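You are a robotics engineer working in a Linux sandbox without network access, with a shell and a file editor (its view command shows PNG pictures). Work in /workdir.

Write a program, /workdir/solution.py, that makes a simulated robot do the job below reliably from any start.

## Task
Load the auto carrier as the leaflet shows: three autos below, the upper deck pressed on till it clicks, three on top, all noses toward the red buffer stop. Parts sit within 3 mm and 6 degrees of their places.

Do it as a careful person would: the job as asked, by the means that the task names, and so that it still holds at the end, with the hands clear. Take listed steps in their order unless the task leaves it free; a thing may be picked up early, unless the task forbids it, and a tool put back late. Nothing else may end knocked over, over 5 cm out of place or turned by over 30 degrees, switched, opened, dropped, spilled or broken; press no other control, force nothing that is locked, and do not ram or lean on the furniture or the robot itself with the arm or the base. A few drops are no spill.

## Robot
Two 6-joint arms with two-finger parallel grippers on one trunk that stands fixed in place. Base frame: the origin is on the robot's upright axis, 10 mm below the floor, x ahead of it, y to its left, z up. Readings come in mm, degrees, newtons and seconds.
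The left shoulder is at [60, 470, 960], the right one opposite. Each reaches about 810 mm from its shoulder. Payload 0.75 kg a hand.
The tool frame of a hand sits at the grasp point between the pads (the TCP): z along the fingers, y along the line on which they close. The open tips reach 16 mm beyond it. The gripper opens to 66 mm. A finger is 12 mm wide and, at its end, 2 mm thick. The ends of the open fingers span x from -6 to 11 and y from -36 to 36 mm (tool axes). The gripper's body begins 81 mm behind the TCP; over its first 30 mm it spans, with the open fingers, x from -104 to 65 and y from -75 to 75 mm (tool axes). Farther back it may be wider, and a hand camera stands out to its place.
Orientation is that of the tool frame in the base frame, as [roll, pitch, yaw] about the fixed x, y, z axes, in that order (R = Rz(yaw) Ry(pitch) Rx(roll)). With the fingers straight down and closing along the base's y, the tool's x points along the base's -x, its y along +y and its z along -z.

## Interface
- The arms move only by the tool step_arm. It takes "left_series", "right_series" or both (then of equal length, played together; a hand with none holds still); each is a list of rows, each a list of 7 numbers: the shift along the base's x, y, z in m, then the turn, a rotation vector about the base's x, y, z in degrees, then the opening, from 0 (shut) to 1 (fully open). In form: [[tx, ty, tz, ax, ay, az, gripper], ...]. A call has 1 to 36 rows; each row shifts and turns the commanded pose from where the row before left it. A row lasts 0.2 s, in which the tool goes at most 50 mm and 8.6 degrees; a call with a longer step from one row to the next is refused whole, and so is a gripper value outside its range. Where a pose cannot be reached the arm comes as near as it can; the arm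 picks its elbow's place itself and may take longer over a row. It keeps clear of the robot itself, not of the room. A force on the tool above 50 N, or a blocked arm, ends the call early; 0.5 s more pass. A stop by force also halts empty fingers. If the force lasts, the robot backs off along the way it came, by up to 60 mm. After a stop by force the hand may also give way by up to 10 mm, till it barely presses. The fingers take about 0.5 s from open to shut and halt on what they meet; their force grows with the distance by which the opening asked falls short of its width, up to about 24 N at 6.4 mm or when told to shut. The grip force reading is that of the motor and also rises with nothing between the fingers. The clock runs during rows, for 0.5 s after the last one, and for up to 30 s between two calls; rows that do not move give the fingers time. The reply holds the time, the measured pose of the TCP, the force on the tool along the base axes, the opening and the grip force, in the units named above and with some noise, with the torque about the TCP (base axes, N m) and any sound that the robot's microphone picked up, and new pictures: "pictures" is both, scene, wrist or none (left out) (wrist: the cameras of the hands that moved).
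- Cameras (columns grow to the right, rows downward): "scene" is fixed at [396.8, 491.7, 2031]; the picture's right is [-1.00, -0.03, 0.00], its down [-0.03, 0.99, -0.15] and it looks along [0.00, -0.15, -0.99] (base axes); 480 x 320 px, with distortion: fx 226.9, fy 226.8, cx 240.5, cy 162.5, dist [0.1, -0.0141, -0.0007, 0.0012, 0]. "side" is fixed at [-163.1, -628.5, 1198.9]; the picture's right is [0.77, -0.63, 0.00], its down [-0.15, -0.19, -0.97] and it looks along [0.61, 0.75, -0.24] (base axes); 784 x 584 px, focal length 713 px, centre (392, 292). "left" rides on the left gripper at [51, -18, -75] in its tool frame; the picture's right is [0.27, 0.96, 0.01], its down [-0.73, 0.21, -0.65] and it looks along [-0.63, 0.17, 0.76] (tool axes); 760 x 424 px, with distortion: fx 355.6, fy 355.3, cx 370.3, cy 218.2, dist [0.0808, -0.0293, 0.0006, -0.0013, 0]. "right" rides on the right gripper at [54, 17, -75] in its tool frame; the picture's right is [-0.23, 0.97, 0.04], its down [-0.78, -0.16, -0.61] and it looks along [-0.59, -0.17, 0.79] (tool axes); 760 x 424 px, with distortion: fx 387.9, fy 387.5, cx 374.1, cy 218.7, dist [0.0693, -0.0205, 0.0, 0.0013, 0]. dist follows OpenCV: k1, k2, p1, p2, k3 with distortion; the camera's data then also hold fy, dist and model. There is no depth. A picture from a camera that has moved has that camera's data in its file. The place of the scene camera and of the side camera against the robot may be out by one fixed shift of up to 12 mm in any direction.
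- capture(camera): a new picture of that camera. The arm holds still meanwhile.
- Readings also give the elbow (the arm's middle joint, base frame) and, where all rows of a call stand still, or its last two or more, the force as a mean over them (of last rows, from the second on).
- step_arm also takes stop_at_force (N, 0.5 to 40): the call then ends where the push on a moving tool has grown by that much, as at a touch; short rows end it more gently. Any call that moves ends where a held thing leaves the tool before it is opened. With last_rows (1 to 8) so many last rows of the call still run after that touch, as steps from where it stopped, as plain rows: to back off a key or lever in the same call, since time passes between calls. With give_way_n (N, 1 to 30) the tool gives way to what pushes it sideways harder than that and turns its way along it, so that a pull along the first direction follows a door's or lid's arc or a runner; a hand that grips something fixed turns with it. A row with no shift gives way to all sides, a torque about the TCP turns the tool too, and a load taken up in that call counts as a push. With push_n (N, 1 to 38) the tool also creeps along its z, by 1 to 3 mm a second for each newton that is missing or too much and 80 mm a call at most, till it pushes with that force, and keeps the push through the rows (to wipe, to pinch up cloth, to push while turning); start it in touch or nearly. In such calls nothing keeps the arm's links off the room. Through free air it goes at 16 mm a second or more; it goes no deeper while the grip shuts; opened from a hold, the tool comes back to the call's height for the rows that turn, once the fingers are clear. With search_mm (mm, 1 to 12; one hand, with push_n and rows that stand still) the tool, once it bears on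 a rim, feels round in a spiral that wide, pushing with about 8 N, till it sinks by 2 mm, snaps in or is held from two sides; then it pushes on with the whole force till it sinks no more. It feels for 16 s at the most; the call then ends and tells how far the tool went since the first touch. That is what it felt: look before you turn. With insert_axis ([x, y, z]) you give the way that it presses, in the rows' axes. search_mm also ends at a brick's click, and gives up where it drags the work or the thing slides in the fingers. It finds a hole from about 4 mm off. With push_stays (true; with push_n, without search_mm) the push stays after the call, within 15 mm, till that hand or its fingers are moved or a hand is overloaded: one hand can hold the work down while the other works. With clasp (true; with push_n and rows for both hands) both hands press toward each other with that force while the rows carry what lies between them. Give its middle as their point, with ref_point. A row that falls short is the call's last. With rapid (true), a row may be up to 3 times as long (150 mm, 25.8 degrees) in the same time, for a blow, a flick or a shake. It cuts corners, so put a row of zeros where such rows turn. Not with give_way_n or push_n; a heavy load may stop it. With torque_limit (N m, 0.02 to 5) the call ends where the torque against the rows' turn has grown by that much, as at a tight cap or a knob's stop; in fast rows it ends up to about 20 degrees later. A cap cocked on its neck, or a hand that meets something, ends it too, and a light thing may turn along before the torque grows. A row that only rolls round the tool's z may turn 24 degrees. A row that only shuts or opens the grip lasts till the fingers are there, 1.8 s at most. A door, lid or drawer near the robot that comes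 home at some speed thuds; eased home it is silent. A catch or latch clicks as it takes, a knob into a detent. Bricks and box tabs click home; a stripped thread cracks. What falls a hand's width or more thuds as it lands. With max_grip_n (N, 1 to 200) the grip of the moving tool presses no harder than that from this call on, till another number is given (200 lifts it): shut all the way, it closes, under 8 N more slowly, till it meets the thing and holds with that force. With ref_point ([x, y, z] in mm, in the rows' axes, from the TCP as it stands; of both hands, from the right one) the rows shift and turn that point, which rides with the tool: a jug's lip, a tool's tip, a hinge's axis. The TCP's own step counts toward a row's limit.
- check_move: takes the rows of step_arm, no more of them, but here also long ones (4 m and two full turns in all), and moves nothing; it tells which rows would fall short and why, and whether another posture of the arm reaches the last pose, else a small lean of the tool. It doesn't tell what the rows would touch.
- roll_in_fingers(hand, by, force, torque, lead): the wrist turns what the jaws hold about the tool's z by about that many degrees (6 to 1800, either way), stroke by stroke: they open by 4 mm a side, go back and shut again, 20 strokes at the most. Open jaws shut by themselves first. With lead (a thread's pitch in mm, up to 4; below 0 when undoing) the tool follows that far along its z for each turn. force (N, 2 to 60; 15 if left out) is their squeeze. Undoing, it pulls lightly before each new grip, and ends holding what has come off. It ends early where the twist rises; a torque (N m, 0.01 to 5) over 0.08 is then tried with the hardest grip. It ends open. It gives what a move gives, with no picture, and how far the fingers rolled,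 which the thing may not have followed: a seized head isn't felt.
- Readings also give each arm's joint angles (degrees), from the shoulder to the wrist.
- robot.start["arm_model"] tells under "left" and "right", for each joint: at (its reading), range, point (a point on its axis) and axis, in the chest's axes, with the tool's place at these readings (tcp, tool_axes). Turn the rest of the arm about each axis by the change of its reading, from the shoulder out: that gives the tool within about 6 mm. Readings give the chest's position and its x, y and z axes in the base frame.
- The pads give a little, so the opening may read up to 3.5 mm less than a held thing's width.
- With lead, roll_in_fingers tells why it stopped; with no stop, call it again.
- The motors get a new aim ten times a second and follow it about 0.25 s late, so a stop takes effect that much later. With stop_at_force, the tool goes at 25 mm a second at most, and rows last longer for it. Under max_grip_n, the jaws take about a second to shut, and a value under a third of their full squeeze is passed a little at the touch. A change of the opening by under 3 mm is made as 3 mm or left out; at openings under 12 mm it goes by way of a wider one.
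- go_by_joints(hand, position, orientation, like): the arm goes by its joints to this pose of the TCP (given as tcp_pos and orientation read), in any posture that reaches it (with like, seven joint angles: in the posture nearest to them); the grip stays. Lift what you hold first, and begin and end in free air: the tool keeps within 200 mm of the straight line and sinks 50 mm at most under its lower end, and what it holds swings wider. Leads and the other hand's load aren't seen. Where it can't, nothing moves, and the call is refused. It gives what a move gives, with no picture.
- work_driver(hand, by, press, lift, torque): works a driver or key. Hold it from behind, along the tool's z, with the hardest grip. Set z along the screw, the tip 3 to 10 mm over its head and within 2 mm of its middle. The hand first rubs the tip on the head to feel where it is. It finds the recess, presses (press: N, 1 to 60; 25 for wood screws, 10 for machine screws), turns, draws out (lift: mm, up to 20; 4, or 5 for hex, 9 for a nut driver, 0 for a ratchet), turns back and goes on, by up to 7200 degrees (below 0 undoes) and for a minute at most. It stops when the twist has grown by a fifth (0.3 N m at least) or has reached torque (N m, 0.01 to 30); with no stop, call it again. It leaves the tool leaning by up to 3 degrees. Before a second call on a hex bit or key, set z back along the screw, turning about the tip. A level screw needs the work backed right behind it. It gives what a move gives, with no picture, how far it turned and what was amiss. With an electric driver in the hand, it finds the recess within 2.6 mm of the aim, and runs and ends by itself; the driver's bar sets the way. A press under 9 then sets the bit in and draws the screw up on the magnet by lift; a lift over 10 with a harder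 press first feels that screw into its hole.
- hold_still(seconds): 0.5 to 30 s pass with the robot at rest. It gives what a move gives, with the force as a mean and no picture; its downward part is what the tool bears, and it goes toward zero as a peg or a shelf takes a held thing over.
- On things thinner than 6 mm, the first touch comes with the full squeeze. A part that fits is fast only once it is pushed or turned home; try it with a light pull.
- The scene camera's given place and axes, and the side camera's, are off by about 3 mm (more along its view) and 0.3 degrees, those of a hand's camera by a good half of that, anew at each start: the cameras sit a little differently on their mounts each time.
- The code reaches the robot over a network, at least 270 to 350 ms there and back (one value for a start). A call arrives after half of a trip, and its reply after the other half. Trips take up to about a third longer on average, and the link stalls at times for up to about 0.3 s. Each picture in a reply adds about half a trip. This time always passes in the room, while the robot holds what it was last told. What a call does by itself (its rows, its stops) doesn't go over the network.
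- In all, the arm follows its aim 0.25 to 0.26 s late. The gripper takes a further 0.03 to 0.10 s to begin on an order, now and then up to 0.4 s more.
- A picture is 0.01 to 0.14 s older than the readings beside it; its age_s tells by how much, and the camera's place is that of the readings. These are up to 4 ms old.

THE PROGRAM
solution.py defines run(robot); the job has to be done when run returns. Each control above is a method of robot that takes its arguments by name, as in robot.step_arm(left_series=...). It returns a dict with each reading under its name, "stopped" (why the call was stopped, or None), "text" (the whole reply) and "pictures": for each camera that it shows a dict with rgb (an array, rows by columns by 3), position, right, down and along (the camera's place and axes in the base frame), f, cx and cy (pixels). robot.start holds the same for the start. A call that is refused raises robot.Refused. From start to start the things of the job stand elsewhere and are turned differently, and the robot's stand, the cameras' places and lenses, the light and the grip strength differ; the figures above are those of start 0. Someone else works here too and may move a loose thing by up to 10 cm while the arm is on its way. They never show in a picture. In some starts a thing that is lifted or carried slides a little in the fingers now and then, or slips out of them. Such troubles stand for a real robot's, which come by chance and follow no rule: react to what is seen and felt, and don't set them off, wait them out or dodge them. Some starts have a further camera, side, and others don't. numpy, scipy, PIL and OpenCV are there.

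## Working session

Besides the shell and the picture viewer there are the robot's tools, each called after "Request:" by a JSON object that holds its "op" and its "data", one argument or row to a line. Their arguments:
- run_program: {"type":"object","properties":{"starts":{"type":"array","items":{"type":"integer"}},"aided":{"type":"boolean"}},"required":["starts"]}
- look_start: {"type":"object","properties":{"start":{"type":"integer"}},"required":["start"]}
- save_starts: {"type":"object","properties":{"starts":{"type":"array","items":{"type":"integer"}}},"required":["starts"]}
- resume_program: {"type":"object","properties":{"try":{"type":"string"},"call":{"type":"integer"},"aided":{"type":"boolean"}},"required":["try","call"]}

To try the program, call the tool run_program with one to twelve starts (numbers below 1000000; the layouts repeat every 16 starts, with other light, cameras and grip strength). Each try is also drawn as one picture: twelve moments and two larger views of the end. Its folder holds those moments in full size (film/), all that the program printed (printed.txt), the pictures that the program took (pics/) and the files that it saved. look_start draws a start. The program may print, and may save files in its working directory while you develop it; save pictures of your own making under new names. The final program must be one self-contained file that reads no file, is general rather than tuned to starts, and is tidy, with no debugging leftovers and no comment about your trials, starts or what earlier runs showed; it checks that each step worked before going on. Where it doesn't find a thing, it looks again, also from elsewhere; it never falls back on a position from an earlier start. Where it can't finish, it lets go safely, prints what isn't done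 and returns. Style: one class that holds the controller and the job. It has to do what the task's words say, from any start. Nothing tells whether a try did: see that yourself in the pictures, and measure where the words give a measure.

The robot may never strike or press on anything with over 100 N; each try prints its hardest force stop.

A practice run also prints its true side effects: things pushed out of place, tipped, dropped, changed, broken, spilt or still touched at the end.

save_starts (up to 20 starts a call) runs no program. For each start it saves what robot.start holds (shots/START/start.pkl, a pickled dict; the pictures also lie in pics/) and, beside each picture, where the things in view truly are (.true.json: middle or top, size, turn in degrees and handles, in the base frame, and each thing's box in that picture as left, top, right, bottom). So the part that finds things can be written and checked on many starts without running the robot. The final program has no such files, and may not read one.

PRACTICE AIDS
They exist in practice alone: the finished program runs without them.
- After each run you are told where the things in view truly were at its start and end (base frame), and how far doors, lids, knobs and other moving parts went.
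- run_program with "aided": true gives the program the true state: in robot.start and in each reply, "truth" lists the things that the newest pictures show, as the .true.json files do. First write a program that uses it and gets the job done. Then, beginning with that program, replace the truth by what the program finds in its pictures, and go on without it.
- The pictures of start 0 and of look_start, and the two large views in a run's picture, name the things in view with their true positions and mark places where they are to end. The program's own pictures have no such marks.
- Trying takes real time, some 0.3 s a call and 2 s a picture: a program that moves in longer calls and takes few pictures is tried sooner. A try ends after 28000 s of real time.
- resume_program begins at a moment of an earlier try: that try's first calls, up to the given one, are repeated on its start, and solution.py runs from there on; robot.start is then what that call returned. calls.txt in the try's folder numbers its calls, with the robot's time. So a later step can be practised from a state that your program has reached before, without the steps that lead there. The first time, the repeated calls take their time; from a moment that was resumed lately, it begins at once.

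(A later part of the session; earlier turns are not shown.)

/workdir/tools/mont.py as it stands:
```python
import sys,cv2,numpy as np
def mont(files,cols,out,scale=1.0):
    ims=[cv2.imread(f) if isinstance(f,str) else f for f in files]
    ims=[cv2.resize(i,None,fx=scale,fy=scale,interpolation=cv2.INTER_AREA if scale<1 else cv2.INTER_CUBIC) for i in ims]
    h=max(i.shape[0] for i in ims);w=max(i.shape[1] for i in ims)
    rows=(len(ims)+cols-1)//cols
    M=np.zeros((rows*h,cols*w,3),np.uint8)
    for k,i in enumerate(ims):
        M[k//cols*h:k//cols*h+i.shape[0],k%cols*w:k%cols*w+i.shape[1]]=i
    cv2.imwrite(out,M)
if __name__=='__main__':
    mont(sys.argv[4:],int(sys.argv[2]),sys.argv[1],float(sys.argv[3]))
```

Request:
{"op": "run_program", "data": {
  "starts": [150,151,152,153,154,155,156,157,158,159,160,161]
}}

```text
start 150: the program ran to its end; ended at 594 s after 259 calls; force stops 0; side effects: none; picture: runs/042_start150/film.png
truly, at the start (base frame, mm): auto carrier middle [417.0, 370.0, 819.0], turned -152.0 degrees; red model coupe middle [495.0, -68.0, 813.0], turned 77.0 degrees; teal model wagon middle [415.0, -118.0, 811.0], turned -14.0 degrees; yellow model pickup middle [498.0, -133.0, 813.0], turned -163.0 degrees; blue model van middle [448.0, 44.0, 813.0], turned -150.0 degrees; white model coupe middle [512.0, 41.0, 813.0], turned 72.0 degrees; orange model wagon middle [437.0, -56.0, 813.0], turned -177.0 degrees; upper deck middle [567.0, -37.0, 817.0], turned 93.0 degrees; board of autos middle [504.0, -60.0, 802.0], turned -93.0 degrees; sliding door of the long model boxcar middle [591.0, 372.0, 832.0], slid to 0.0 (shut 0.0, open 25.0); long model boxcar middle [606.0, 375.0, 829.0], turned -77.0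 degrees; brake end truck of the long model boxcar middle [592.0, 439.0, 809.0], turned to 0.0 degrees (shut -15.0, open 15.0); roofwalk model boxcar middle [646.0, 369.0, 828.0], turned -78.0 degrees; plain end truck of the long model boxcar middle [621.0, 311.0, 809.0], turned to 0.0 degrees (shut -15.0, open 15.0); heavily chipped model boxcar middle [682.0, 377.0, 826.0], turned -78.0 degrees; paint-stained mixing cup middle [662.0, 477.0, 819.0], turned -78.0 degrees
truly, at the end (base frame, mm): auto carrier middle [415.0, 372.0, 819.0], turned -151.0 degrees; red model coupe middle [475.0, 403.0, 842.0], turned -151.0 degrees; teal model wagon middle [415.0, 371.0, 842.0], turned -151.0 degrees; yellow model pickup middle [356.0, 339.0, 841.0], turned -152.0 degrees; blue model van middle [475.0, 404.0, 864.0], turned -151.0 degrees; white model coupe middle [415.0, 371.0, 863.0], turned -151.0 degrees; orange model wagon middle [355.0, 339.0, 862.0], turned -152.0 degrees; upper deck middle [415.0, 372.0, 846.0], turned 29.0 degrees; sliding door of the long model boxcar middle [591.0, 372.0, 832.0], slid to 0.0 (shut 0.0, open 25.0); long model boxcar middle [606.0, 375.0, 829.0], turned -77.0 degrees; board of autos middle [515.0, -35.0, 802.0], turned -97.0 degrees; plain end truck of the long model boxcar middle [621.0, 311.0, 809.0], turned to 0.0 degrees (shut -15.0, open 15.0); brake end truck of the long model boxcar middle [592.0, 439.0, 809.0], turned to 0.0 degrees (shut -15.0, open 15.0)
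truly, parts that move: sliding door of the long model boxcar slides from 0 (shut) to 25 (open) mm: 0 at the start, 0 to 0 on the way, 0 at the end; brake end truck of the long model boxcar turns from -15 (shut) to 15 (open) degrees: 0 at the start, 0 to 0 on the way, 0 at the end; plain end truck of the long model boxcar turns from -15 (shut) to 15 (open) degrees: 0 at the start, 0 to 0 on the way, 0 at the end; tweezer leg turns from 0 (shut) to 3 (open) degrees: -0 at the start, -0 to -0 on the way, -0 at the end; outer plain end wheelset of the long model boxcar turns from 0 (shut) to 360 (open) degrees: 0 at the start, 0 to 0 on the way, 0 at the end; inner brake end wheelset of the long model boxcar turns from 0 (shut) to 360 (open) degrees: 0 at the start, 0 to 0 on the way, 0 at the end; outer brake end wheelset of the long model boxcar turns from 0 (shut) to 360 (open) degrees: 0 at the start, 0 to 0 on the way, 0 at the end; inner plain end wheelset of the long model boxcar turns from 0 (shut) to 360 (open) degrees: 0 at the start, 0 to 0 on the way, 0 at the end
Setback: the orange wagon is not where it was.
The carrier is loaded.

start 151: the program ran to its end; ended at 635 s after 289 calls; force stops 0; side effects: none; picture: runs/042_start151/film.png
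truly, at the start (base frame, mm): auto carrier middle [447.0, 225.0, 815.0], turned 107.0 degrees; red model coupe middle [465.0, -250.0, 809.0], turned -124.0 degrees; orange model wagon middle [405.0, -58.0, 809.0], turned -69.0 degrees; yellow model pickup middle [464.0, -49.0, 809.0], turned 91.0 degrees; blue model van middle [473.0, -153.0, 809.0], turned -89.0 degrees; white model coupe middle [400.0, -228.0, 809.0], turned 130.0 degrees; teal model wagon middle [420.0, -135.0, 809.0], turned -82.0 degrees; upper deck middle [543.0, -175.0, 814.0], turned 104.0 degrees; board of autos middle [474.0, -145.0, 798.0], turned -87.0 degrees; model auto transporter middle [686.0, -279.0, 896.0], turned -123.0 degrees; tweezer leg middle [671.0, -123.0, 800.0], turned to -0.0 degrees (shut 0.0, open 3.0); steel tweezers middle [678.0, -119.0, 796.0], turned -151.0 degrees; painting stand middle [686.0, -279.0, 856.0], turned -123.0 degrees; sliding door of the long model boxcar middle [608.0, 191.0, 827.0], slid to 0.0 (shut 0.0, open 25.0); rod tube stopper middle [699.0, -20.0, 803.0], turned -33.0 degrees; long model boxcar middle [624.0, 193.0, 823.0], turned -82.0 degrees
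truly, at the end (base frame, mm): auto carrier middle [448.0, 225.0, 815.0], turned 106.0 degrees; red model coupe middle [469.0, 156.0, 838.0], turned 106.0 degrees; orange model wagon middle [449.0, 225.0, 838.0], turned 107.0 degrees; yellow model pickup middle [428.0, 295.0, 838.0], turned 106.0 degrees; blue model van middle [469.0, 156.0, 861.0], turned 106.0 degrees; white model coupe middle [448.0, 225.0, 861.0], turned 106.0 degrees; teal model wagon middle [428.0, 295.0, 861.0], turned 106.0 degrees; upper deck middle [448.0, 225.0, 843.0], turned 106.0 degrees; board of autos middle [476.0, -145.0, 798.0], turned -87.0 degrees; auto carrier leaflet middle [382.0, 613.0, 917.0], turned -76.0 degrees; model auto transporter middle [686.0, -279.0, 896.0], turned -123.0 degrees; sliding door of the long model boxcar middle [608.0, 191.0, 827.0], slid to 0.0 (shut 0.0, open 25.0); brake end truck of the long model boxcar middle [615.0, 256.0, 804.0], turned to -0.0 degrees (shut -15.0, open 15.0); long model boxcar middle [624.0, 193.0, 823.0], turned -82.0 degrees
truly, parts that move: tweezer leg turns from 0 (shut) to 3 (open) degrees: -0 at the start, -0 to -0 on the way, -0 at the end; sliding door of the long model boxcar slides from 0 (shut) to 25 (open) mm: 0 at the start, 0 to 0 on the way, 0 at the end; plain end truck of the long model boxcar turns from -15 (shut) to 15 (open) degrees: 0 at the start, 0 to 0 on the way, 0 at the end; brake end truck of the long model boxcar turns from -15 (shut) to 15 (open) degrees: -0 at the start, -0 to -0 on the way, -0 at the end; inner brake end wheelset of the long model boxcar turns from 0 (shut) to 360 (open) degrees: 0 at the start, 0 to 0 on the way, 0 at the end; outer brake end wheelset of the long model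 boxcar turns from 0 (shut) to 360 (open) degrees: 0 at the start, 0 to 0 on the way, 0 at the end; inner plain end wheelset of the long model boxcar turns from 0 (shut) to 360 (open) degrees: 0 at the start, 0 to 0 on the way, 0 at the end
Setback: the red coupe has slipped out of the fingers.
Setback: the blue van is not where it was.
The carrier is loaded.

start 152: the program ran to its end; ended at 706 s after 301 calls; force stops 0; side effects: none; picture: runs/042_start152/film.png
truly, at the start (base frame, mm): auto carrier middle [393.0, 156.0, 827.0], turned 97.0 degrees; red model coupe middle [424.0, -280.0, 820.0], turned 97.0 degrees; orange model wagon middle [447.0, -172.0, 820.0], turned 125.0 degrees; yellow model pickup middle [468.0, -263.0, 820.0], turned 99.0 degrees; blue model van middle [356.0, -119.0, 820.0], turned 114.0 degrees; white model coupe middle [358.0, -202.0, 820.0], turned 121.0 degrees; teal model wagon middle [482.0, -77.0, 820.0], turned 161.0 degrees; upper deck middle [517.0, -227.0, 826.0], turned -81.0 degrees; sliding door of the long model boxcar middle [577.0, 170.0, 839.0], slid to 0.0 (shut 0.0, open 25.0); long model boxcar middle [593.0, 172.0, 835.0], turned -85.0 degrees; board of autos middle [440.0, -189.0, 809.0], turned -76.0 degrees; brake end truck of the long model boxcar middle [587.0, 237.0, 815.0], turned to -0.0 degrees (shut -15.0, open 15.0); plain end truck of the long model boxcar middle [599.0, 106.0, 815.0], turned to 0.0 degrees (shut -15.0, open 15.0); roofwalk model boxcar middle [631.0, 160.0, 836.0], turned -85.0 degrees; heavily chipped model boxcar middle [669.0, 164.0, 834.0], turned -85.0 degrees; paint-stained mixing cup middle [661.0, 266.0, 825.0], turned -85.0 degrees
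truly, at the end (base frame, mm): auto carrier middle [390.0, 156.0, 827.0], turned 96.0 degrees; red model coupe middle [398.0, 79.0, 852.0], turned 96.0 degrees; orange model wagon middle [390.0, 156.0, 852.0], turned 96.0 degrees; yellow model pickup middle [381.0, 233.0, 852.0], turned 97.0 degrees; blue model van middle [399.0, 79.0, 877.0], turned 96.0 degrees; white model coupe middle [389.0, 156.0, 877.0], turned 96.0 degrees; teal model wagon middle [381.0, 232.0, 877.0], turned 96.0 degrees; upper deck middle [390.0, 156.0, 858.0], turned -84.0 degrees; board of autos middle [444.0, -189.0, 809.0], turned -77.0 degrees; model auto transporter middle [641.0, -309.0, 902.0], turned -90.0 degrees; auto carrier leaflet middle [353.0, 607.0, 936.0], turned -83.0 degrees; painting stand middle [641.0, -309.0, 864.0], turned -90.0 degrees; sliding door of the long model boxcar middle [577.0, 170.0, 839.0], slid to 0.0 (shut 0.0, open 25.0); outer brake end wheelset of the long model boxcar middle [586.0, 246.0, 814.0], turned to 0.0 degrees (shut 0.0, open 360.0); brake end truck of the long model boxcar middle [587.0, 237.0, 815.0], turned to -0.0 degrees (shut -15.0, open 15.0); long model boxcar middle [593.0, 172.0, 835.0], turned -85.0 degrees
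truly, parts that move: sliding door of the long model boxcar slides from 0 (shut) to 25 (open) mm: 0 at the start, 0 to 0 on the way, 0 at the end; brake end truck of the long model boxcar turns from -15 (shut) to 15 (open) degrees: -0 at the start, -0 to -0 on the way, -0 at the end; plain end truck of the long model boxcar turns from -15 (shut) to 15 (open) degrees: 0 at the start, 0 to 0 on the way, 0 at the end; tweezer leg turns from 0 (shut) to 3 (open) degrees: -0 at the start, -0 to -0 on the way, -0 at the end; outer plain end wheelset of the long model boxcar turns from 0 (shut) to 360 (open) degrees: 0 at the start, 0 to 0 on the way, 0 at the end; inner plain end wheelset of the long model boxcar turns from 0 (shut) to 360 (open) degrees: 0 at the start, 0 to 0 on the way, 0 at the end; outer brake end wheelset of the long model boxcar turns from 0 (shut) to 360 (open) degrees: 0 at the start, 0 to 0 on the way, 0 at the end; inner brake end wheelset of the long model boxcar turns from 0 (shut) to 360 (open) degrees: 0 at the start, 0 to 0 on the way, 0 at the end
The carrier is loaded.

start 153: the program ran to its end; ended at 571 s after 224 calls; force stops 0; side effects: none; picture: runs/042_start153/film.png
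truly, at the start (base frame, mm): auto carrier middle [468.0, 260.0, 811.0], turned 106.0 degrees; red model coupe middle [521.0, -203.0, 806.0], turned -40.0 degrees; teal model wagon middle [441.0, -65.0, 805.0], turned 11.0 degrees; yellow model pickup middle [516.0, -137.0, 806.0], turned -29.0 degrees; blue model van middle [458.0, -190.0, 804.0], turned 8.0 degrees; white model coupe middle [430.0, 12.0, 806.0], turned 107.0 degrees; orange model wagon middle [484.0, -1.0, 806.0], turned -61.0 degrees; upper deck middle [571.0, -90.0, 810.0], turned 105.0 degrees; sliding door of the long model boxcar middle [620.0, 303.0, 824.0], slid to -0.0 (shut 0.0, open 25.0); board of autos middle [517.0, -99.0, 795.0], turned -80.0 degrees; long model boxcar middle [635.0, 306.0, 821.0], turned -79.0 degrees; plain end truck of the long model boxcar middle [648.0, 243.0, 801.0], turned to 0.0 degrees (shut -15.0, open 15.0)
truly, at the end (base frame, mm): auto carrier middle [467.0, 260.0, 811.0], turned 106.0 degrees; red model coupe middle [487.0, 193.0, 834.0], turned 106.0 degrees; teal model wagon middle [467.0, 260.0, 834.0], turned 106.0 degrees; yellow model pickup middle [448.0, 328.0, 834.0], turned 107.0 degrees; blue model van middle [458.0, -190.0, 804.0], turned 8.0 degrees; white model coupe middle [430.0, 13.0, 806.0], turned 107.0 degrees; orange model wagon middle [484.0, -1.0, 806.0], turned -61.0 degrees; upper deck middle [468.0, 260.0, 840.0], turned -74.0 degrees; board of autos middle [517.0, -98.0, 795.0], turned -80.0 degrees; auto carrier leaflet middle [383.0, 660.0, 924.0], turned -80.0 degrees; sliding door of the long model boxcar middle [620.0, 303.0, 824.0], slid to -0.0 (shut 0.0, open 25.0)
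truly, parts that move: sliding door of the long model boxcar slides from 0 (shut) to 25 (open) mm: -0 at the start, -0 to -0 on the way, -0 at the end; plain end truck of the long model boxcar turns from -15 (shut) to 15 (open) degrees: 0 at the start, 0 to 0 on the way, 0 at the end; brake end truck of the long model boxcar turns from -15 (shut) to 15 (open) degrees: 0 at the start, 0 to 0 on the way, 0 at the end; tweezer leg turns from 0 (shut) to 3 (open) degrees: -0 at the start, -0 to -0 on the way, -0 at the end; outer plain end wheelset of the long model boxcar turns from 0 (shut) to 360 (open) degrees: 0 at the start, 0 to 0 on the way, 0 at the end; inner plain end wheelset of the long model boxcar turns from 0 (shut) to 360 (open) degrees: 0 at the start, 0 to 0 on the way, 0 at the end; inner brake end wheelset of the long model boxcar turns from 0 (shut) to 360 (open) degrees: 0 at the start, 0 to 0 on the way, 0 at the end; outer brake end wheelset of the long model boxcar turns from 0 (shut) to 360 (open) degrees: 0 at the start, 0 to 0 on the way, 0 at the end
Setback: the deck is not where it was.
Setback: the deck is not where it was.
Setback: the deck is not where it was.
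Setback: the deck is not where it was.
Setback: the deck is not where it was.
Setback: the deck is not where it was.
Setback: the deck is not where it was.
Setback: the deck is not where it was.
Stopped, as the deck could not be put in its place. Not done: the upper deck, the autos on top.

start 154: the program ran to its end; ended at 733 s after 317 calls; force stops 0; side effects: none; picture: runs/042_start154/film.png
truly, at the start (base frame, mm): auto carrier middle [501.0, 160.0, 822.0], turned 38.0 degrees; red model coupe middle [470.0, -294.0, 815.0], turned -31.0 degrees; orange model wagon middle [466.0, -204.0, 815.0], turned 110.0 degrees; yellow model pickup middle [534.0, -268.0, 815.0], turned -89.0 degrees; blue model van middle [476.0, -75.0, 815.0], turned 133.0 degrees; white model coupe middle [525.0, -145.0, 815.0], turned -73.0 degrees; teal model wagon middle [438.0, -116.0, 815.0], turned -61.0 degrees; upper deck middle [578.0, -192.0, 820.0], turned 93.0 degrees; board of autos middle [523.0, -176.0, 804.0], turned -82.0 degrees; sliding door of the long model boxcar middle [659.0, 172.0, 834.0], slid to -0.0 (shut 0.0, open 25.0); long model boxcar middle [676.0, 174.0, 831.0], turned -84.0 degrees; brake end truck of the long model boxcar middle [668.0, 240.0, 810.0], turned to -0.0 degrees (shut -15.0, open 15.0); plain end truck of the long model boxcar middle [683.0, 108.0, 810.0], turned to 0.0 degrees (shut -15.0, open 15.0); auto carrier leaflet middle [413.0, 558.0, 928.0], turned -81.0 degrees
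truly, at the end (base frame, mm): auto carrier middle [501.0, 161.0, 822.0], turned 38.0 degrees; red model coupe middle [445.0, 117.0, 845.0], turned 38.0 degrees; orange model wagon middle [501.0, 161.0, 846.0], turned 38.0 degrees; yellow model pickup middle [558.0, 204.0, 846.0], turned 38.0 degrees; blue model van middle [445.0, 116.0, 867.0], turned 38.0 degrees; white model coupe middle [501.0, 160.0, 868.0], turned 37.0 degrees; teal model wagon middle [557.0, 205.0, 869.0], turned 39.0 degrees; upper deck middle [501.0, 161.0, 850.0], turned -142.0 degrees; auto carrier leaflet middle [413.0, 558.0, 928.0], turned -81.0 degrees; board of autos middle [523.0, -175.0, 804.0], turned -82.0 degrees
truly, parts that move: sliding door of the long model boxcar slides from 0 (shut) to 25 (open) mm: -0 at the start, -0 to -0 on the way, 0 at the end; brake end truck of the long model boxcar turns from -15 (shut) to 15 (open) degrees: -0 at the start, -1.1 to -0 on the way, -1.1 at the end; plain end truck of the long model boxcar turns from -15 (shut) to 15 (open) degrees: 0 at the start, 0 to 0.2 on the way, 0.2 at the end; tweezer leg turns from 0 (shut) to 3 (open) degrees: -0 at the start, -0 to -0 on the way, -0 at the end; inner plain end wheelset of the long model boxcar turns from 0 (shut) to 360 (open) degrees: -0.1 at the start, -1.5 to -0.1 on the way, -1.5 at the end; outer plain end wheelset of the long model boxcar turns from 0 (shut) to 360 (open) degrees: -0.1 at the start, -1.4 to -0.1 on the way, -1.4 at the end
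Setback: the deck has slipped out of the fingers.
The carrier is loaded.

start 155: the program ran to its end; ended at 647 s after 283 calls; force stops 0; side effects: none; picture: runs/042_start155/film.png
truly, at the start (base frame, mm): auto carrier middle [450.0, 283.0, 817.0], turned -105.0 degrees; red model coupe middle [346.0, -94.0, 810.0], turned -142.0 degrees; teal model wagon middle [360.0, 48.0, 810.0], turned 18.0 degrees; yellow model pickup middle [428.0, -184.0, 810.0], turned -137.0 degrees; blue model van middle [356.0, -162.0, 810.0], turned 82.0 degrees; white model coupe middle [414.0, -116.0, 810.0], turned -111.0 degrees; orange model wagon middle [362.0, -34.0, 810.0], turned 170.0 degrees; upper deck middle [501.0, -34.0, 815.0], turned 78.0 degrees; board of autos middle [420.0, -65.0, 798.0], turned -93.0 degrees; model auto transporter middle [619.0, -203.0, 891.0], turned -94.0 degrees; sliding door of the long model boxcar middle [614.0, 261.0, 827.0], slid to -0.0 (shut 0.0, open 24.0); tweezer leg middle [624.0, -34.0, 800.0], turned to -0.0 degrees (shut 0.0, open 3.0); long model boxcar middle [630.0, 260.0, 824.0], turned -94.0 degrees; plain end truck of the long model boxcar middle [626.0, 197.0, 805.0], turned to 0.0 degrees (shut -15.0, open 15.0); painting stand middle [619.0, -203.0, 854.0], turned -94.0 degrees; steel tweezers middle [631.0, -33.0, 797.0], turned -173.0 degrees
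truly, at the end (base frame, mm): auto carrier middle [440.0, 286.0, 817.0], turned -104.0 degrees; red model coupe middle [458.0, 361.0, 842.0], turned -104.0 degrees; teal model wagon middle [439.0, 286.0, 842.0], turned -104.0 degrees; yellow model pickup middle [420.0, 211.0, 842.0], turned -104.0 degrees; blue model van middle [459.0, 361.0, 866.0], turned -104.0 degrees; white model coupe middle [439.0, 286.0, 866.0], turned -104.0 degrees; orange model wagon middle [421.0, 211.0, 866.0], turned -104.0 degrees; upper deck middle [440.0, 286.0, 847.0], turned -104.0 degrees; model auto transporter middle [619.0, -203.0, 891.0], turned -94.0 degrees; board of autos middle [421.0, -67.0, 798.0], turned -93.0 degrees; painting stand middle [619.0, -203.0, 854.0], turned -94.0 degrees; sliding door of the long model boxcar middle [614.0, 261.0, 827.0], slid to -0.0 (shut 0.0, open 24.0); kit box lid middle [631.0, -518.0, 843.0], turned -55.0 degrees; long model boxcar middle [630.0, 260.0, 824.0], turned -94.0 degrees
truly, parts that move: sliding door of the long model boxcar slides from 0 (shut) to 24 (open) mm: -0 at the start, -0 to -0 on the way, -0 at the end; tweezer leg turns from 0 (shut) to 3 (open) degrees: -0 at the start, -0 to -0 on the way, -0 at the end; plain end truck of the long model boxcar turns from -15 (shut) to 15 (open) degrees: 0 at the start, 0 to 0 on the way, 0 at the end; brake end truck of the long model boxcar turns from -15 (shut) to 15 (open) degrees: -0 at the start, -0 to -0 on the way, -0 at the end; outer brake end wheelset of the long model boxcar turns from 0 (shut) to 360 (open) degrees: 0 at the start, 0 to 0 on the way, 0 at the end; outer brake end wheelset of the roofwalk model box turns from 0 (shut) to 360 (open) degrees: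 0 at the start, 0 to 0 on the way, 0 at the end; plain end truck of the heavily chipped model boxca turns from -15 (shut) to 15 (open) degrees: -0 at the start, -0 to -0 on the way, -0 at the end; outer plain end wheelset of the heavily chipped mo turns from 0 (shut) to 360 (open) degrees: 0 at the start, 0 to 0 on the way, 0 at the end
Setback: the deck is not where it was.
The carrier is loaded.

start 156: the program ran to its end; ended at 601 s after 268 calls; force stops 0; side effects: none; picture: runs/042_start156/film.png
truly, at the start (base frame, mm): auto carrier middle [491.0, 179.0, 820.0], turned -127.0 degrees; red model coupe middle [369.0, -32.0, 815.0], turned 73.0 degrees; orange model wagon middle [412.0, -275.0, 815.0], turned -20.0 degrees; yellow model pickup middle [411.0, -30.0, 815.0], turned -85.0 degrees; blue model van middle [439.0, -118.0, 815.0], turned 105.0 degrees; white model coupe middle [460.0, -214.0, 815.0], turned 171.0 degrees; teal model wagon middle [397.0, -127.0, 815.0], turned 94.0 degrees; upper deck middle [516.0, -129.0, 820.0], turned 99.0 degrees; board of autos middle [456.0, -138.0, 804.0], turned -81.0 degrees; tweezer leg middle [646.0, -129.0, 805.0], turned to -0.0 degrees (shut 0.0, open 3.0); model auto transporter middle [678.0, -322.0, 890.0], turned -91.0 degrees; steel tweezers middle [653.0, -130.0, 802.0], turned 174.0 degrees; painting stand middle [678.0, -322.0, 855.0], turned -91.0 degrees; rod tube stopper middle [704.0, -62.0, 809.0], turned -85.0 degrees
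truly, at the end (base frame, mm): auto carrier middle [493.0, 178.0, 820.0], turned -126.0 degrees; red model coupe middle [534.0, 235.0, 843.0], turned -126.0 degrees; orange model wagon middle [493.0, 177.0, 843.0], turned -125.0 degrees; yellow model pickup middle [452.0, 120.0, 843.0], turned -126.0 degrees; blue model van middle [534.0, 235.0, 865.0], turned -126.0 degrees; white model coupe middle [493.0, 177.0, 865.0], turned -126.0 degrees; teal model wagon middle [451.0, 121.0, 865.0], turned -126.0 degrees; upper deck middle [493.0, 178.0, 848.0], turned -126.0 degrees; board of autos middle [457.0, -139.0, 804.0], turned -81.0 degrees; model auto transporter middle [678.0, -322.0, 890.0], turned -91.0 degrees; auto carrier leaflet middle [550.0, 565.0, 927.0], turned -98.0 degrees
truly, parts that move: tweezer leg turns from 0 (shut) to 3 (open) degrees: -0 at the start, -0 to -0 on the way, -0 at the end; sliding door of the long model boxcar slides from 0 (shut) to 26 (open) mm: 0 at the start, 0 to 0 on the way, 0 at the end; brake end truck of the long model boxcar turns from -15 (shut) to 15 (open) degrees: 0 at the start, 0 to 0 on the way, 0 at the end; plain end truck of the long model boxcar turns from -15 (shut) to 15 (open) degrees: 0 at the start, 0 to 0 on the way, 0 at the end; inner brake end wheelset of the long model boxcar turns from 0 (shut) to 360 (open) degrees: 0 at the start, 0 to 0 on the way, 0 at the end; inner plain end wheelset of the long model boxcar turns from 0 (shut) to 360 (open) degrees: 0 at the start, 0 to 0 on the way, 0 at the end; outer plain end wheelset of the long model boxcar turns from 0 (shut) to 360 (open) degrees: 0 at the start, 0 to 0 on the way, 0 at the end; outer brake end wheelset of the long model boxcar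 turns from 0 (shut) to 360 (open) degrees: 0 at the start, 0 to 0 on the way, 0 at the end
Setback: the yellow pickup has slipped out of the fingers.
Setback: the deck is not where it was.
The carrier is loaded.

start 157: the program ran to its end; ended at 617 s after 269 calls; force stops 0; side effects: none; picture: runs/042_start157/film.png
truly, at the start (base frame, mm): auto carrier middle [466.0, 274.0, 824.0], turned -3.0 degrees; red model coupe middle [360.0, -55.0, 817.0], turned 146.0 degrees; orange model wagon middle [400.0, -295.0, 817.0], turned 105.0 degrees; yellow model pickup middle [408.0, -208.0, 817.0], turned -153.0 degrees; blue model van middle [378.0, -149.0, 817.0], turned -38.0 degrees; white model coupe middle [322.0, -248.0, 817.0], turned -127.0 degrees; teal model wagon middle [425.0, -90.0, 817.0], turned 58.0 degrees; upper deck middle [494.0, -116.0, 822.0], turned -105.0 degrees; sliding door of the long model boxcar middle [624.0, 201.0, 834.0], slid to 0.0 (shut 0.0, open 24.0); board of autos middle [409.0, -170.0, 805.0], turned -95.0 degrees; long model boxcar middle [640.0, 200.0, 831.0], turned -94.0 degrees; plain end truck of the long model boxcar middle [636.0, 137.0, 811.0], turned to 0.0 degrees (shut -15.0, open 15.0); roofwalk model boxcar middle [676.0, 183.0, 831.0], turned -94.0 degrees; heavily chipped model boxcar middle [713.0, 181.0, 831.0], turned -94.0 degrees; paint-stained mixing cup middle [722.0, 282.0, 822.0], turned -94.0 degrees; green craft mat middle [726.0, 185.0, 804.0], turned -94.0 degrees
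truly, at the end (base frame, mm): auto carrier middle [466.0, 274.0, 824.0], turned -3.0 degrees; red model coupe middle [392.0, 279.0, 848.0], turned -3.0 degrees; orange model wagon middle [466.0, 274.0, 849.0], turned -4.0 degrees; yellow model pickup middle [540.0, 270.0, 849.0], turned -3.0 degrees; blue model van middle [391.0, 278.0, 871.0], turned -3.0 degrees; white model coupe middle [465.0, 274.0, 872.0], turned -2.0 degrees; teal model wagon middle [539.0, 270.0, 873.0], turned -3.0 degrees; upper deck middle [466.0, 274.0, 854.0], turned -3.0 degrees; board of autos middle [409.0, -170.0, 805.0], turned -95.0 degrees; model auto transporter middle [586.0, -310.0, 904.0], turned -97.0 degrees; painting stand middle [586.0, -310.0, 864.0], turned -97.0 degrees; auto carrier leaflet middle [470.0, 586.0, 931.0], turned -94.0 degrees; kit box lid middle [567.0, -581.0, 849.0], turned -99.0 degrees; sliding door of the long model boxcar middle [624.0, 201.0, 834.0], slid to 0.0 (shut 0.0, open 24.0); kit box middle [567.0, -581.0, 831.0], turned -99.0 degrees
truly, parts that move: sliding door of the long model boxcar slides from 0 (shut) to 24 (open) mm: 0 at the start, 0 to 0 on the way, 0 at the end; plain end truck of the long model boxcar turns from -15 (shut) to 15 (open) degrees: 0 at the start, 0 to 0 on the way, 0 at the end; brake end truck of the long model boxcar turns from -15 (shut) to 15 (open) degrees: -0 at the start, -0 to -0 on the way, 0 at the end; tweezer leg turns from 0 (shut) to 3 (open) degrees: -0 at the start, -0 to -0 on the way, -0 at the end; inner plain end wheelset of the long model boxcar turns from 0 (shut) to 360 (open) degrees: 0.1 at the start, 0.1 to 0.1 on the way, 0.1 at the end
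The carrier is loaded.

start 158: the program ran to its end; ended at 685 s after 294 calls; force stops 0; side effects: none; picture: runs/042_start158/film.png
truly, at the start (base frame, mm): auto carrier middle [468.0, 225.0, 826.0], turned -5.0 degrees; red model coupe middle [321.0, -71.0, 817.0], turned -41.0 degrees; orange model wagon middle [321.0, -150.0, 819.0], turned 46.0 degrees; yellow model pickup middle [362.0, -230.0, 819.0], turned -156.0 degrees; blue model van middle [300.0, -236.0, 819.0], turned 109.0 degrees; white model coupe middle [339.0, 28.0, 818.0], turned 26.0 degrees; teal model wagon middle [388.0, -14.0, 819.0], turned -85.0 degrees; upper deck middle [482.0, -59.0, 824.0], turned -117.0 degrees; board of autos middle [398.0, -120.0, 808.0], turned -96.0 degrees; model auto transporter middle [591.0, -229.0, 893.0], turned -97.0 degrees; tweezer leg middle [595.0, -75.0, 810.0], turned to -0.0 degrees (shut 0.0, open 3.0); painting stand middle [591.0, -229.0, 859.0], turned -97.0 degrees; steel tweezers middle [602.0, -78.0, 806.0], turned 161.0 degrees; rod tube stopper middle [655.0, -9.0, 814.0], turned -14.0 degrees; blue round brush middle [685.0, 22.0, 811.0], turned -4.0 degrees; green micro applicator middle [698.0, 30.0, 810.0], turned -3.0 degrees
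truly, at the end (base frame, mm): auto carrier middle [468.0, 225.0, 826.0], turned -5.0 degrees; red model coupe middle [398.0, 232.0, 848.0], turned -5.0 degrees; orange model wagon middle [467.0, 225.0, 848.0], turned -6.0 degrees; yellow model pickup middle [536.0, 219.0, 849.0], turned -5.0 degrees; blue model van middle [399.0, 232.0, 869.0], turned -5.0 degrees; white model coupe middle [468.0, 225.0, 870.0], turned -5.0 degrees; teal model wagon middle [536.0, 219.0, 871.0], turned -4.0 degrees; upper deck middle [468.0, 225.0, 853.0], turned -5.0 degrees; board of autos middle [397.0, -121.0, 808.0], turned -96.0 degrees; model auto transporter middle [591.0, -229.0, 893.0], turned -97.0 degrees; kit box lid middle [531.0, -510.0, 852.0], turned -63.0 degrees; kit box middle [531.0, -510.0, 834.0], turned -63.0 degrees; painting stand middle [591.0, -229.0, 859.0], turned -97.0 degrees; resin floor casting middle [662.0, -305.0, 807.0], turned -101.0 degrees
truly, parts that move: tweezer leg turns from 0 (shut) to 3 (open) degrees: -0 at the start, -0 to -0 on the way, -0 at the end; sliding door of the long model boxcar slides from 0 (shut) to 26 (open) mm: -0 at the start, -0 to -0 on the way, -0 at the end; brake end truck of the long model boxcar turns from -15 (shut) to 15 (open) degrees: 0 at the start, 0 to 0 on the way, 0 at the end; outer brake end wheelset of the heavily chipped mo turns from 0 (shut) to 360 (open) degrees: 0 at the start, 0 to 0 on the way, 0 at the end; plain end truck of the long model boxcar turns from -15 (shut) to 15 (open) degrees: 0 at the start, 0 to 0 on the way, 0 at the end; outer brake end wheelset of the lightly chipped mo turns from 0 (shut) to 360 (open) degrees: -0 at the start, -0 to -0 on the way, -0 at the end;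 outer plain end wheelset of the long model boxcar turns from 0 (shut) to 360 (open) degrees: 0 at the start, 0 to 0 on the way, 0 at the end
The carrier is loaded.

start 159: the program ran to its end; ended at 718 s after 319 calls; force stops 0; side effects: none; picture: runs/042_start159/film.png
truly, at the start (base frame, mm): auto carrier middle [543.0, 137.0, 813.0], turned 21.0 degrees; red model coupe middle [455.0, -123.0, 806.0], turned 95.0 degrees; teal model wagon middle [409.0, -15.0, 806.0], turned 23.0 degrees; yellow model pickup middle [380.0, -133.0, 806.0], turned 78.0 degrees; blue model van middle [488.0, -17.0, 806.0], turned -157.0 degrees; white model coupe middle [424.0, -213.0, 806.0], turned -82.0 degrees; orange model wagon middle [371.0, -204.0, 806.0], turned 71.0 degrees; upper deck middle [514.0, -156.0, 810.0], turned -114.0 degrees; board of autos middle [449.0, -136.0, 795.0], turned -107.0 degrees; model auto transporter middle [620.0, -263.0, 890.0], turned -114.0 degrees; sliding door of the long model boxcar middle [703.0, 157.0, 824.0], slid to -0.0 (shut 0.0, open 24.0)
truly, at the end (base frame, mm): auto carrier middle [543.0, 139.0, 813.0], turned 22.0 degrees; red model coupe middle [476.0, 113.0, 835.0], turned 22.0 degrees; teal model wagon middle [542.0, 139.0, 836.0], turned 22.0 degrees; yellow model pickup middle [608.0, 165.0, 837.0], turned 21.0 degrees; blue model van middle [476.0, 113.0, 857.0], turned 22.0 degrees; white model coupe middle [542.0, 139.0, 858.0], turned 22.0 degrees; orange model wagon middle [608.0, 165.0, 859.0], turned 22.0 degrees; upper deck middle [542.0, 139.0, 841.0], turned 22.0 degrees; board of autos middle [449.0, -138.0, 795.0], turned -107.0 degrees; model auto transporter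 middle [620.0, -263.0, 890.0], turned -114.0 degrees; painting stand middle [620.0, -263.0, 852.0], turned -114.0 degrees; kit box lid middle [578.0, -579.0, 839.0], turned -65.0 degrees
truly, parts that move: sliding door of the long model boxcar slides from 0 (shut) to 24 (open) mm: -0 at the start, -0 to -0 on the way, -0 at the end; plain end truck of the long model boxcar turns from -15 (shut) to 15 (open) degrees: 0 at the start, 0 to 0 on the way, 0 at the end; brake end truck of the long model boxcar turns from -15 (shut) to 15 (open) degrees: -0 at the start, -0 to -0 on the way, -0 at the end; tweezer leg turns from 0 (shut) to 3 (open) degrees: -0 at the start, -0 to -0 on the way, -0 at the end; inner plain end wheelset of the long model boxcar turns from 0 (shut) to 360 (open) degrees: 0 at the start, 0 to 0 on the way, 0 at the end; outer plain end wheelset of the long model boxcar turns from 0 (shut) to 360 (open) degrees: 0 at the start, 0 to 0 on the way, 0 at the end
The carrier is loaded.

start 160: the program ran to its end; ended at 517 s after 224 calls; force stops 0; side effects: none; picture: runs/042_start160/film.png
truly, at the start (base frame, mm): auto carrier middle [455.0, 221.0, 833.0], turned -134.0 degrees; red model coupe middle [410.0, -77.0, 824.0], turned -50.0 degrees; teal model wagon middle [473.0, -16.0, 824.0], turned -115.0 degrees; yellow model pickup middle [403.0, -151.0, 824.0], turned 82.0 degrees; blue model van middle [441.0, -182.0, 824.0], turned 70.0 degrees; white model coupe middle [391.0, 33.0, 822.0], turned -70.0 degrees; orange model wagon middle [478.0, 52.0, 822.0], turned -50.0 degrees; upper deck middle [544.0, -156.0, 830.0], turned -71.0 degrees; sliding door of the long model boxcar middle [603.0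, 300.0, 842.0], slid to 0.0 (shut 0.0, open 24.0); long model boxcar middle [619.0, 303.0, 838.0], turned -79.0 degrees; board of autos middle [468.0, -82.0, 813.0], turned -81.0 degrees; brake end truck of the long model boxcar middle [606.0, 365.0, 819.0], turned to 0.0 degrees (shut -15.0, open 15.0); plain end truck of the long model boxcar middle [631.0, 241.0, 819.0], turned to 0.0 degrees (shut -15.0, open 15.0); roofwalk model boxcar middle [658.0, 295.0, 838.0], turned -79.0 degrees; heavily chipped model boxcar middle [695.0, 303.0, 837.0], turned -79.0 degrees; paint-stained mixing cup middle [677.0, 404.0, 829.0], turned -79.0 degrees
truly, at the end (base frame, mm): auto carrier middle [453.0, 222.0, 833.0], turned -134.0 degrees; red model coupe middle [506.0, 277.0, 859.0], turned -134.0 degrees; teal model wagon middle [452.0, 222.0, 858.0], turned -134.0 degrees; yellow model pickup middle [399.0, 166.0, 857.0], turned -135.0 degrees; blue model van middle [506.0, 277.0, 883.0], turned -134.0 degrees; white model coupe middle [453.0, 222.0, 882.0], turned -134.0 degrees; orange model wagon middle [399.0, 167.0, 881.0], turned -133.0 degrees; upper deck middle [453.0, 222.0, 863.0], turned 46.0 degrees; board of autos middle [470.0, -81.0, 813.0], turned -82.0 degrees; sliding door of the long model boxcar middle [603.0, 300.0, 842.0], slid to 0.0 (shut 0.0, open 24.0); long model boxcar middle [619.0, 303.0, 838.0], turned -79.0 degrees; brake end truck of the long model boxcar middle [606.0, 365.0, 819.0], turned to 0.0 degrees (shut -15.0, open 15.0); model auto transporter middle [681.0, -150.0, 910.0], turned -74.0 degrees; plain end truck of the long model boxcar middle [631.0, 241.0, 819.0], turned to 0.0 degrees (shut -15.0, open 15.0); roofwalk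 model boxcar middle [658.0, 295.0, 838.0], turned -79.0 degrees
truly, parts that move: sliding door of the long model boxcar slides from 0 (shut) to 24 (open) mm: 0 at the start, 0 to 0 on the way, 0 at the end; brake end truck of the long model boxcar turns from -15 (shut) to 15 (open) degrees: 0 at the start, 0 to 0 on the way, 0 at the end; plain end truck of the long model boxcar turns from -15 (shut) to 15 (open) degrees: 0 at the start, 0 to 0 on the way, 0 at the end; tweezer leg turns from 0 (shut) to 3 (open) degrees: -0 at the start, -0 to -0 on the way, -0 at the end; outer plain end wheelset of the long model boxcar turns from 0 (shut) to 360 (open) degrees: 0 at the start, 0 to 0.1 on the way, 0.1 at the end; outer plain end wheelset of the roofwalk model box turns from 0 (shut) to 360 (open) degrees: 0 at the start, 0 to 0 on the way, 0 at the end; inner plain end wheelset of the long model boxcar turns from 0 (shut) to 360 (open) degrees: 0 at the start, 0 to 0 on the way, 0 at the end
Setback: the deck is not where it was.
The carrier is loaded.

start 161: the program ran to its end; ended at 485 s after 218 calls; force stops 0; side effects: none; picture: runs/042_start161/film.png
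truly, at the start (base frame, mm): auto carrier middle [538.0, 337.0, 824.0], turned -103.0 degrees; red model coupe middle [411.0, -3.0, 819.0], turned -16.0 degrees; orange model wagon middle [432.0, 76.0, 819.0], turned 78.0 degrees; yellow model pickup middle [384.0, 60.0, 819.0], turned 95.0 degrees; blue model van middle [379.0, -56.0, 819.0], turned 66.0 degrees; white model coupe middle [411.0, -155.0, 819.0], turned -172.0 degrees; teal model wagon middle [453.0, -122.0, 819.0], turned -15.0 degrees; upper deck middle [500.0, 0.0, 823.0], turned 93.0 degrees; board of autos middle [439.0, -27.0, 808.0], turned -85.0 degrees; model auto transporter middle [608.0, -166.0, 898.0], turned -104.0 degrees; painting stand middle [608.0, -166.0, 862.0], turned -104.0 degrees; sliding door of the long model boxcar middle [655.0, 284.0, 838.0], slid to 0.0 (shut 0.0, open 25.0); long model boxcar middle [671.0, 282.0, 834.0], turned -97.0 degrees; plain end truck of the long model boxcar middle [664.0, 219.0, 815.0], turned to 0.0 degrees (shut -15.0, open 15.0); roofwalk model boxcar middle [706.0, 263.0, 834.0], turned -97.0 degrees; tweezer leg middle [694.0, -8.0, 810.0], turned to -0.0 degrees (shut 0.0, open 3.0)
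truly, at the end (base frame, mm): auto carrier middle [538.0, 337.0, 824.0], turned -103.0 degrees; red model coupe middle [553.0, 403.0, 846.0], turned -103.0 degrees; orange model wagon middle [538.0, 337.0, 846.0], turned -102.0 degrees; yellow model pickup middle [523.0, 271.0, 846.0], turned -103.0 degrees; blue model van middle [554.0, 403.0, 867.0], turned -103.0 degrees; white model coupe middle [538.0, 337.0, 867.0], turned -103.0 degrees; teal model wagon middle [523.0, 270.0, 867.0], turned -103.0 degrees; upper deck middle [538.0, 337.0, 851.0], turned -103.0 degrees; model auto transporter middle [608.0, -166.0, 898.0], turned -104.0 degrees; kit box lid middle [574.0, -489.0, 853.0], turned -77.0 degrees; kit box middle [574.0, -489.0, 834.0], turned -77.0 degrees; board of autos middle [439.0, -27.0, 808.0], turned -85.0 degrees; painting stand middle [608.0, -166.0, 862.0], turned -104.0 degrees
truly, parts that move: sliding door of the long model boxcar slides from 0 (shut) to 25 (open) mm: 0 at the start, 0 to 0 on the way, 0 at the end; plain end truck of the long model boxcar turns from -15 (shut) to 15 (open) degrees: 0 at the start, 0 to 0 on the way, 0 at the end; tweezer leg turns from 0 (shut) to 3 (open) degrees: -0 at the start, -0 to -0 on the way, -0 at the end; brake end truck of the long model boxcar turns from -15 (shut) to 15 (open) degrees: -0 at the start, -0 to -0 on the way, -0 at the end; outer plain end wheelset of the long model boxcar turns from 0 (shut) to 360 (open) degrees: 0 at the start, 0 to 0 on the way, 0 at the end; outer brake end wheelset of the long model boxcar turns from 0 (shut) to 360 (open) degrees: 0 at the start, 0 to 0 on the way, 0 at the end; inner brake end wheelset of the long model boxcar turns from 0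 (shut) to 360 (open) degrees: 0 at the start, 0 to 0 on the way, 0 at the end; inner plain end wheelset of the long model boxcar turns from 0 (shut) to 360 (open) degrees: 0 at the start, 0 to 0 on the way, 0 at the end
The carrier is loaded.
```

```bash
cd /workdir && diff solution.py dev_042/solution_042.py && echo same; sed -n '140,224p' runs/042_start153/calls.txt | cut -c1-60 | paste - - - | column -t -s$'\t' | cut -c1-190; F=$(ls runs/042_start153/pics/*_left.png | tail -28 | head -20); echo $F | sed 's#runs/042_start153/pics/##g'; python3 tools/mont.py view/a.png 4 0.47 $F
```

```text
same
087_left.png 092_left.png 119_left.png 121_left.png 128_left.png 131_left.png 133_left.png 139_left.png 164_left.png 166_left.png 172_left.png 175_left.png 180_left.png 182_left.png 184_left.png 199_left.png 204_left.png 208_left.png 213_left.png 219_left.pngbash: column: command not found
```

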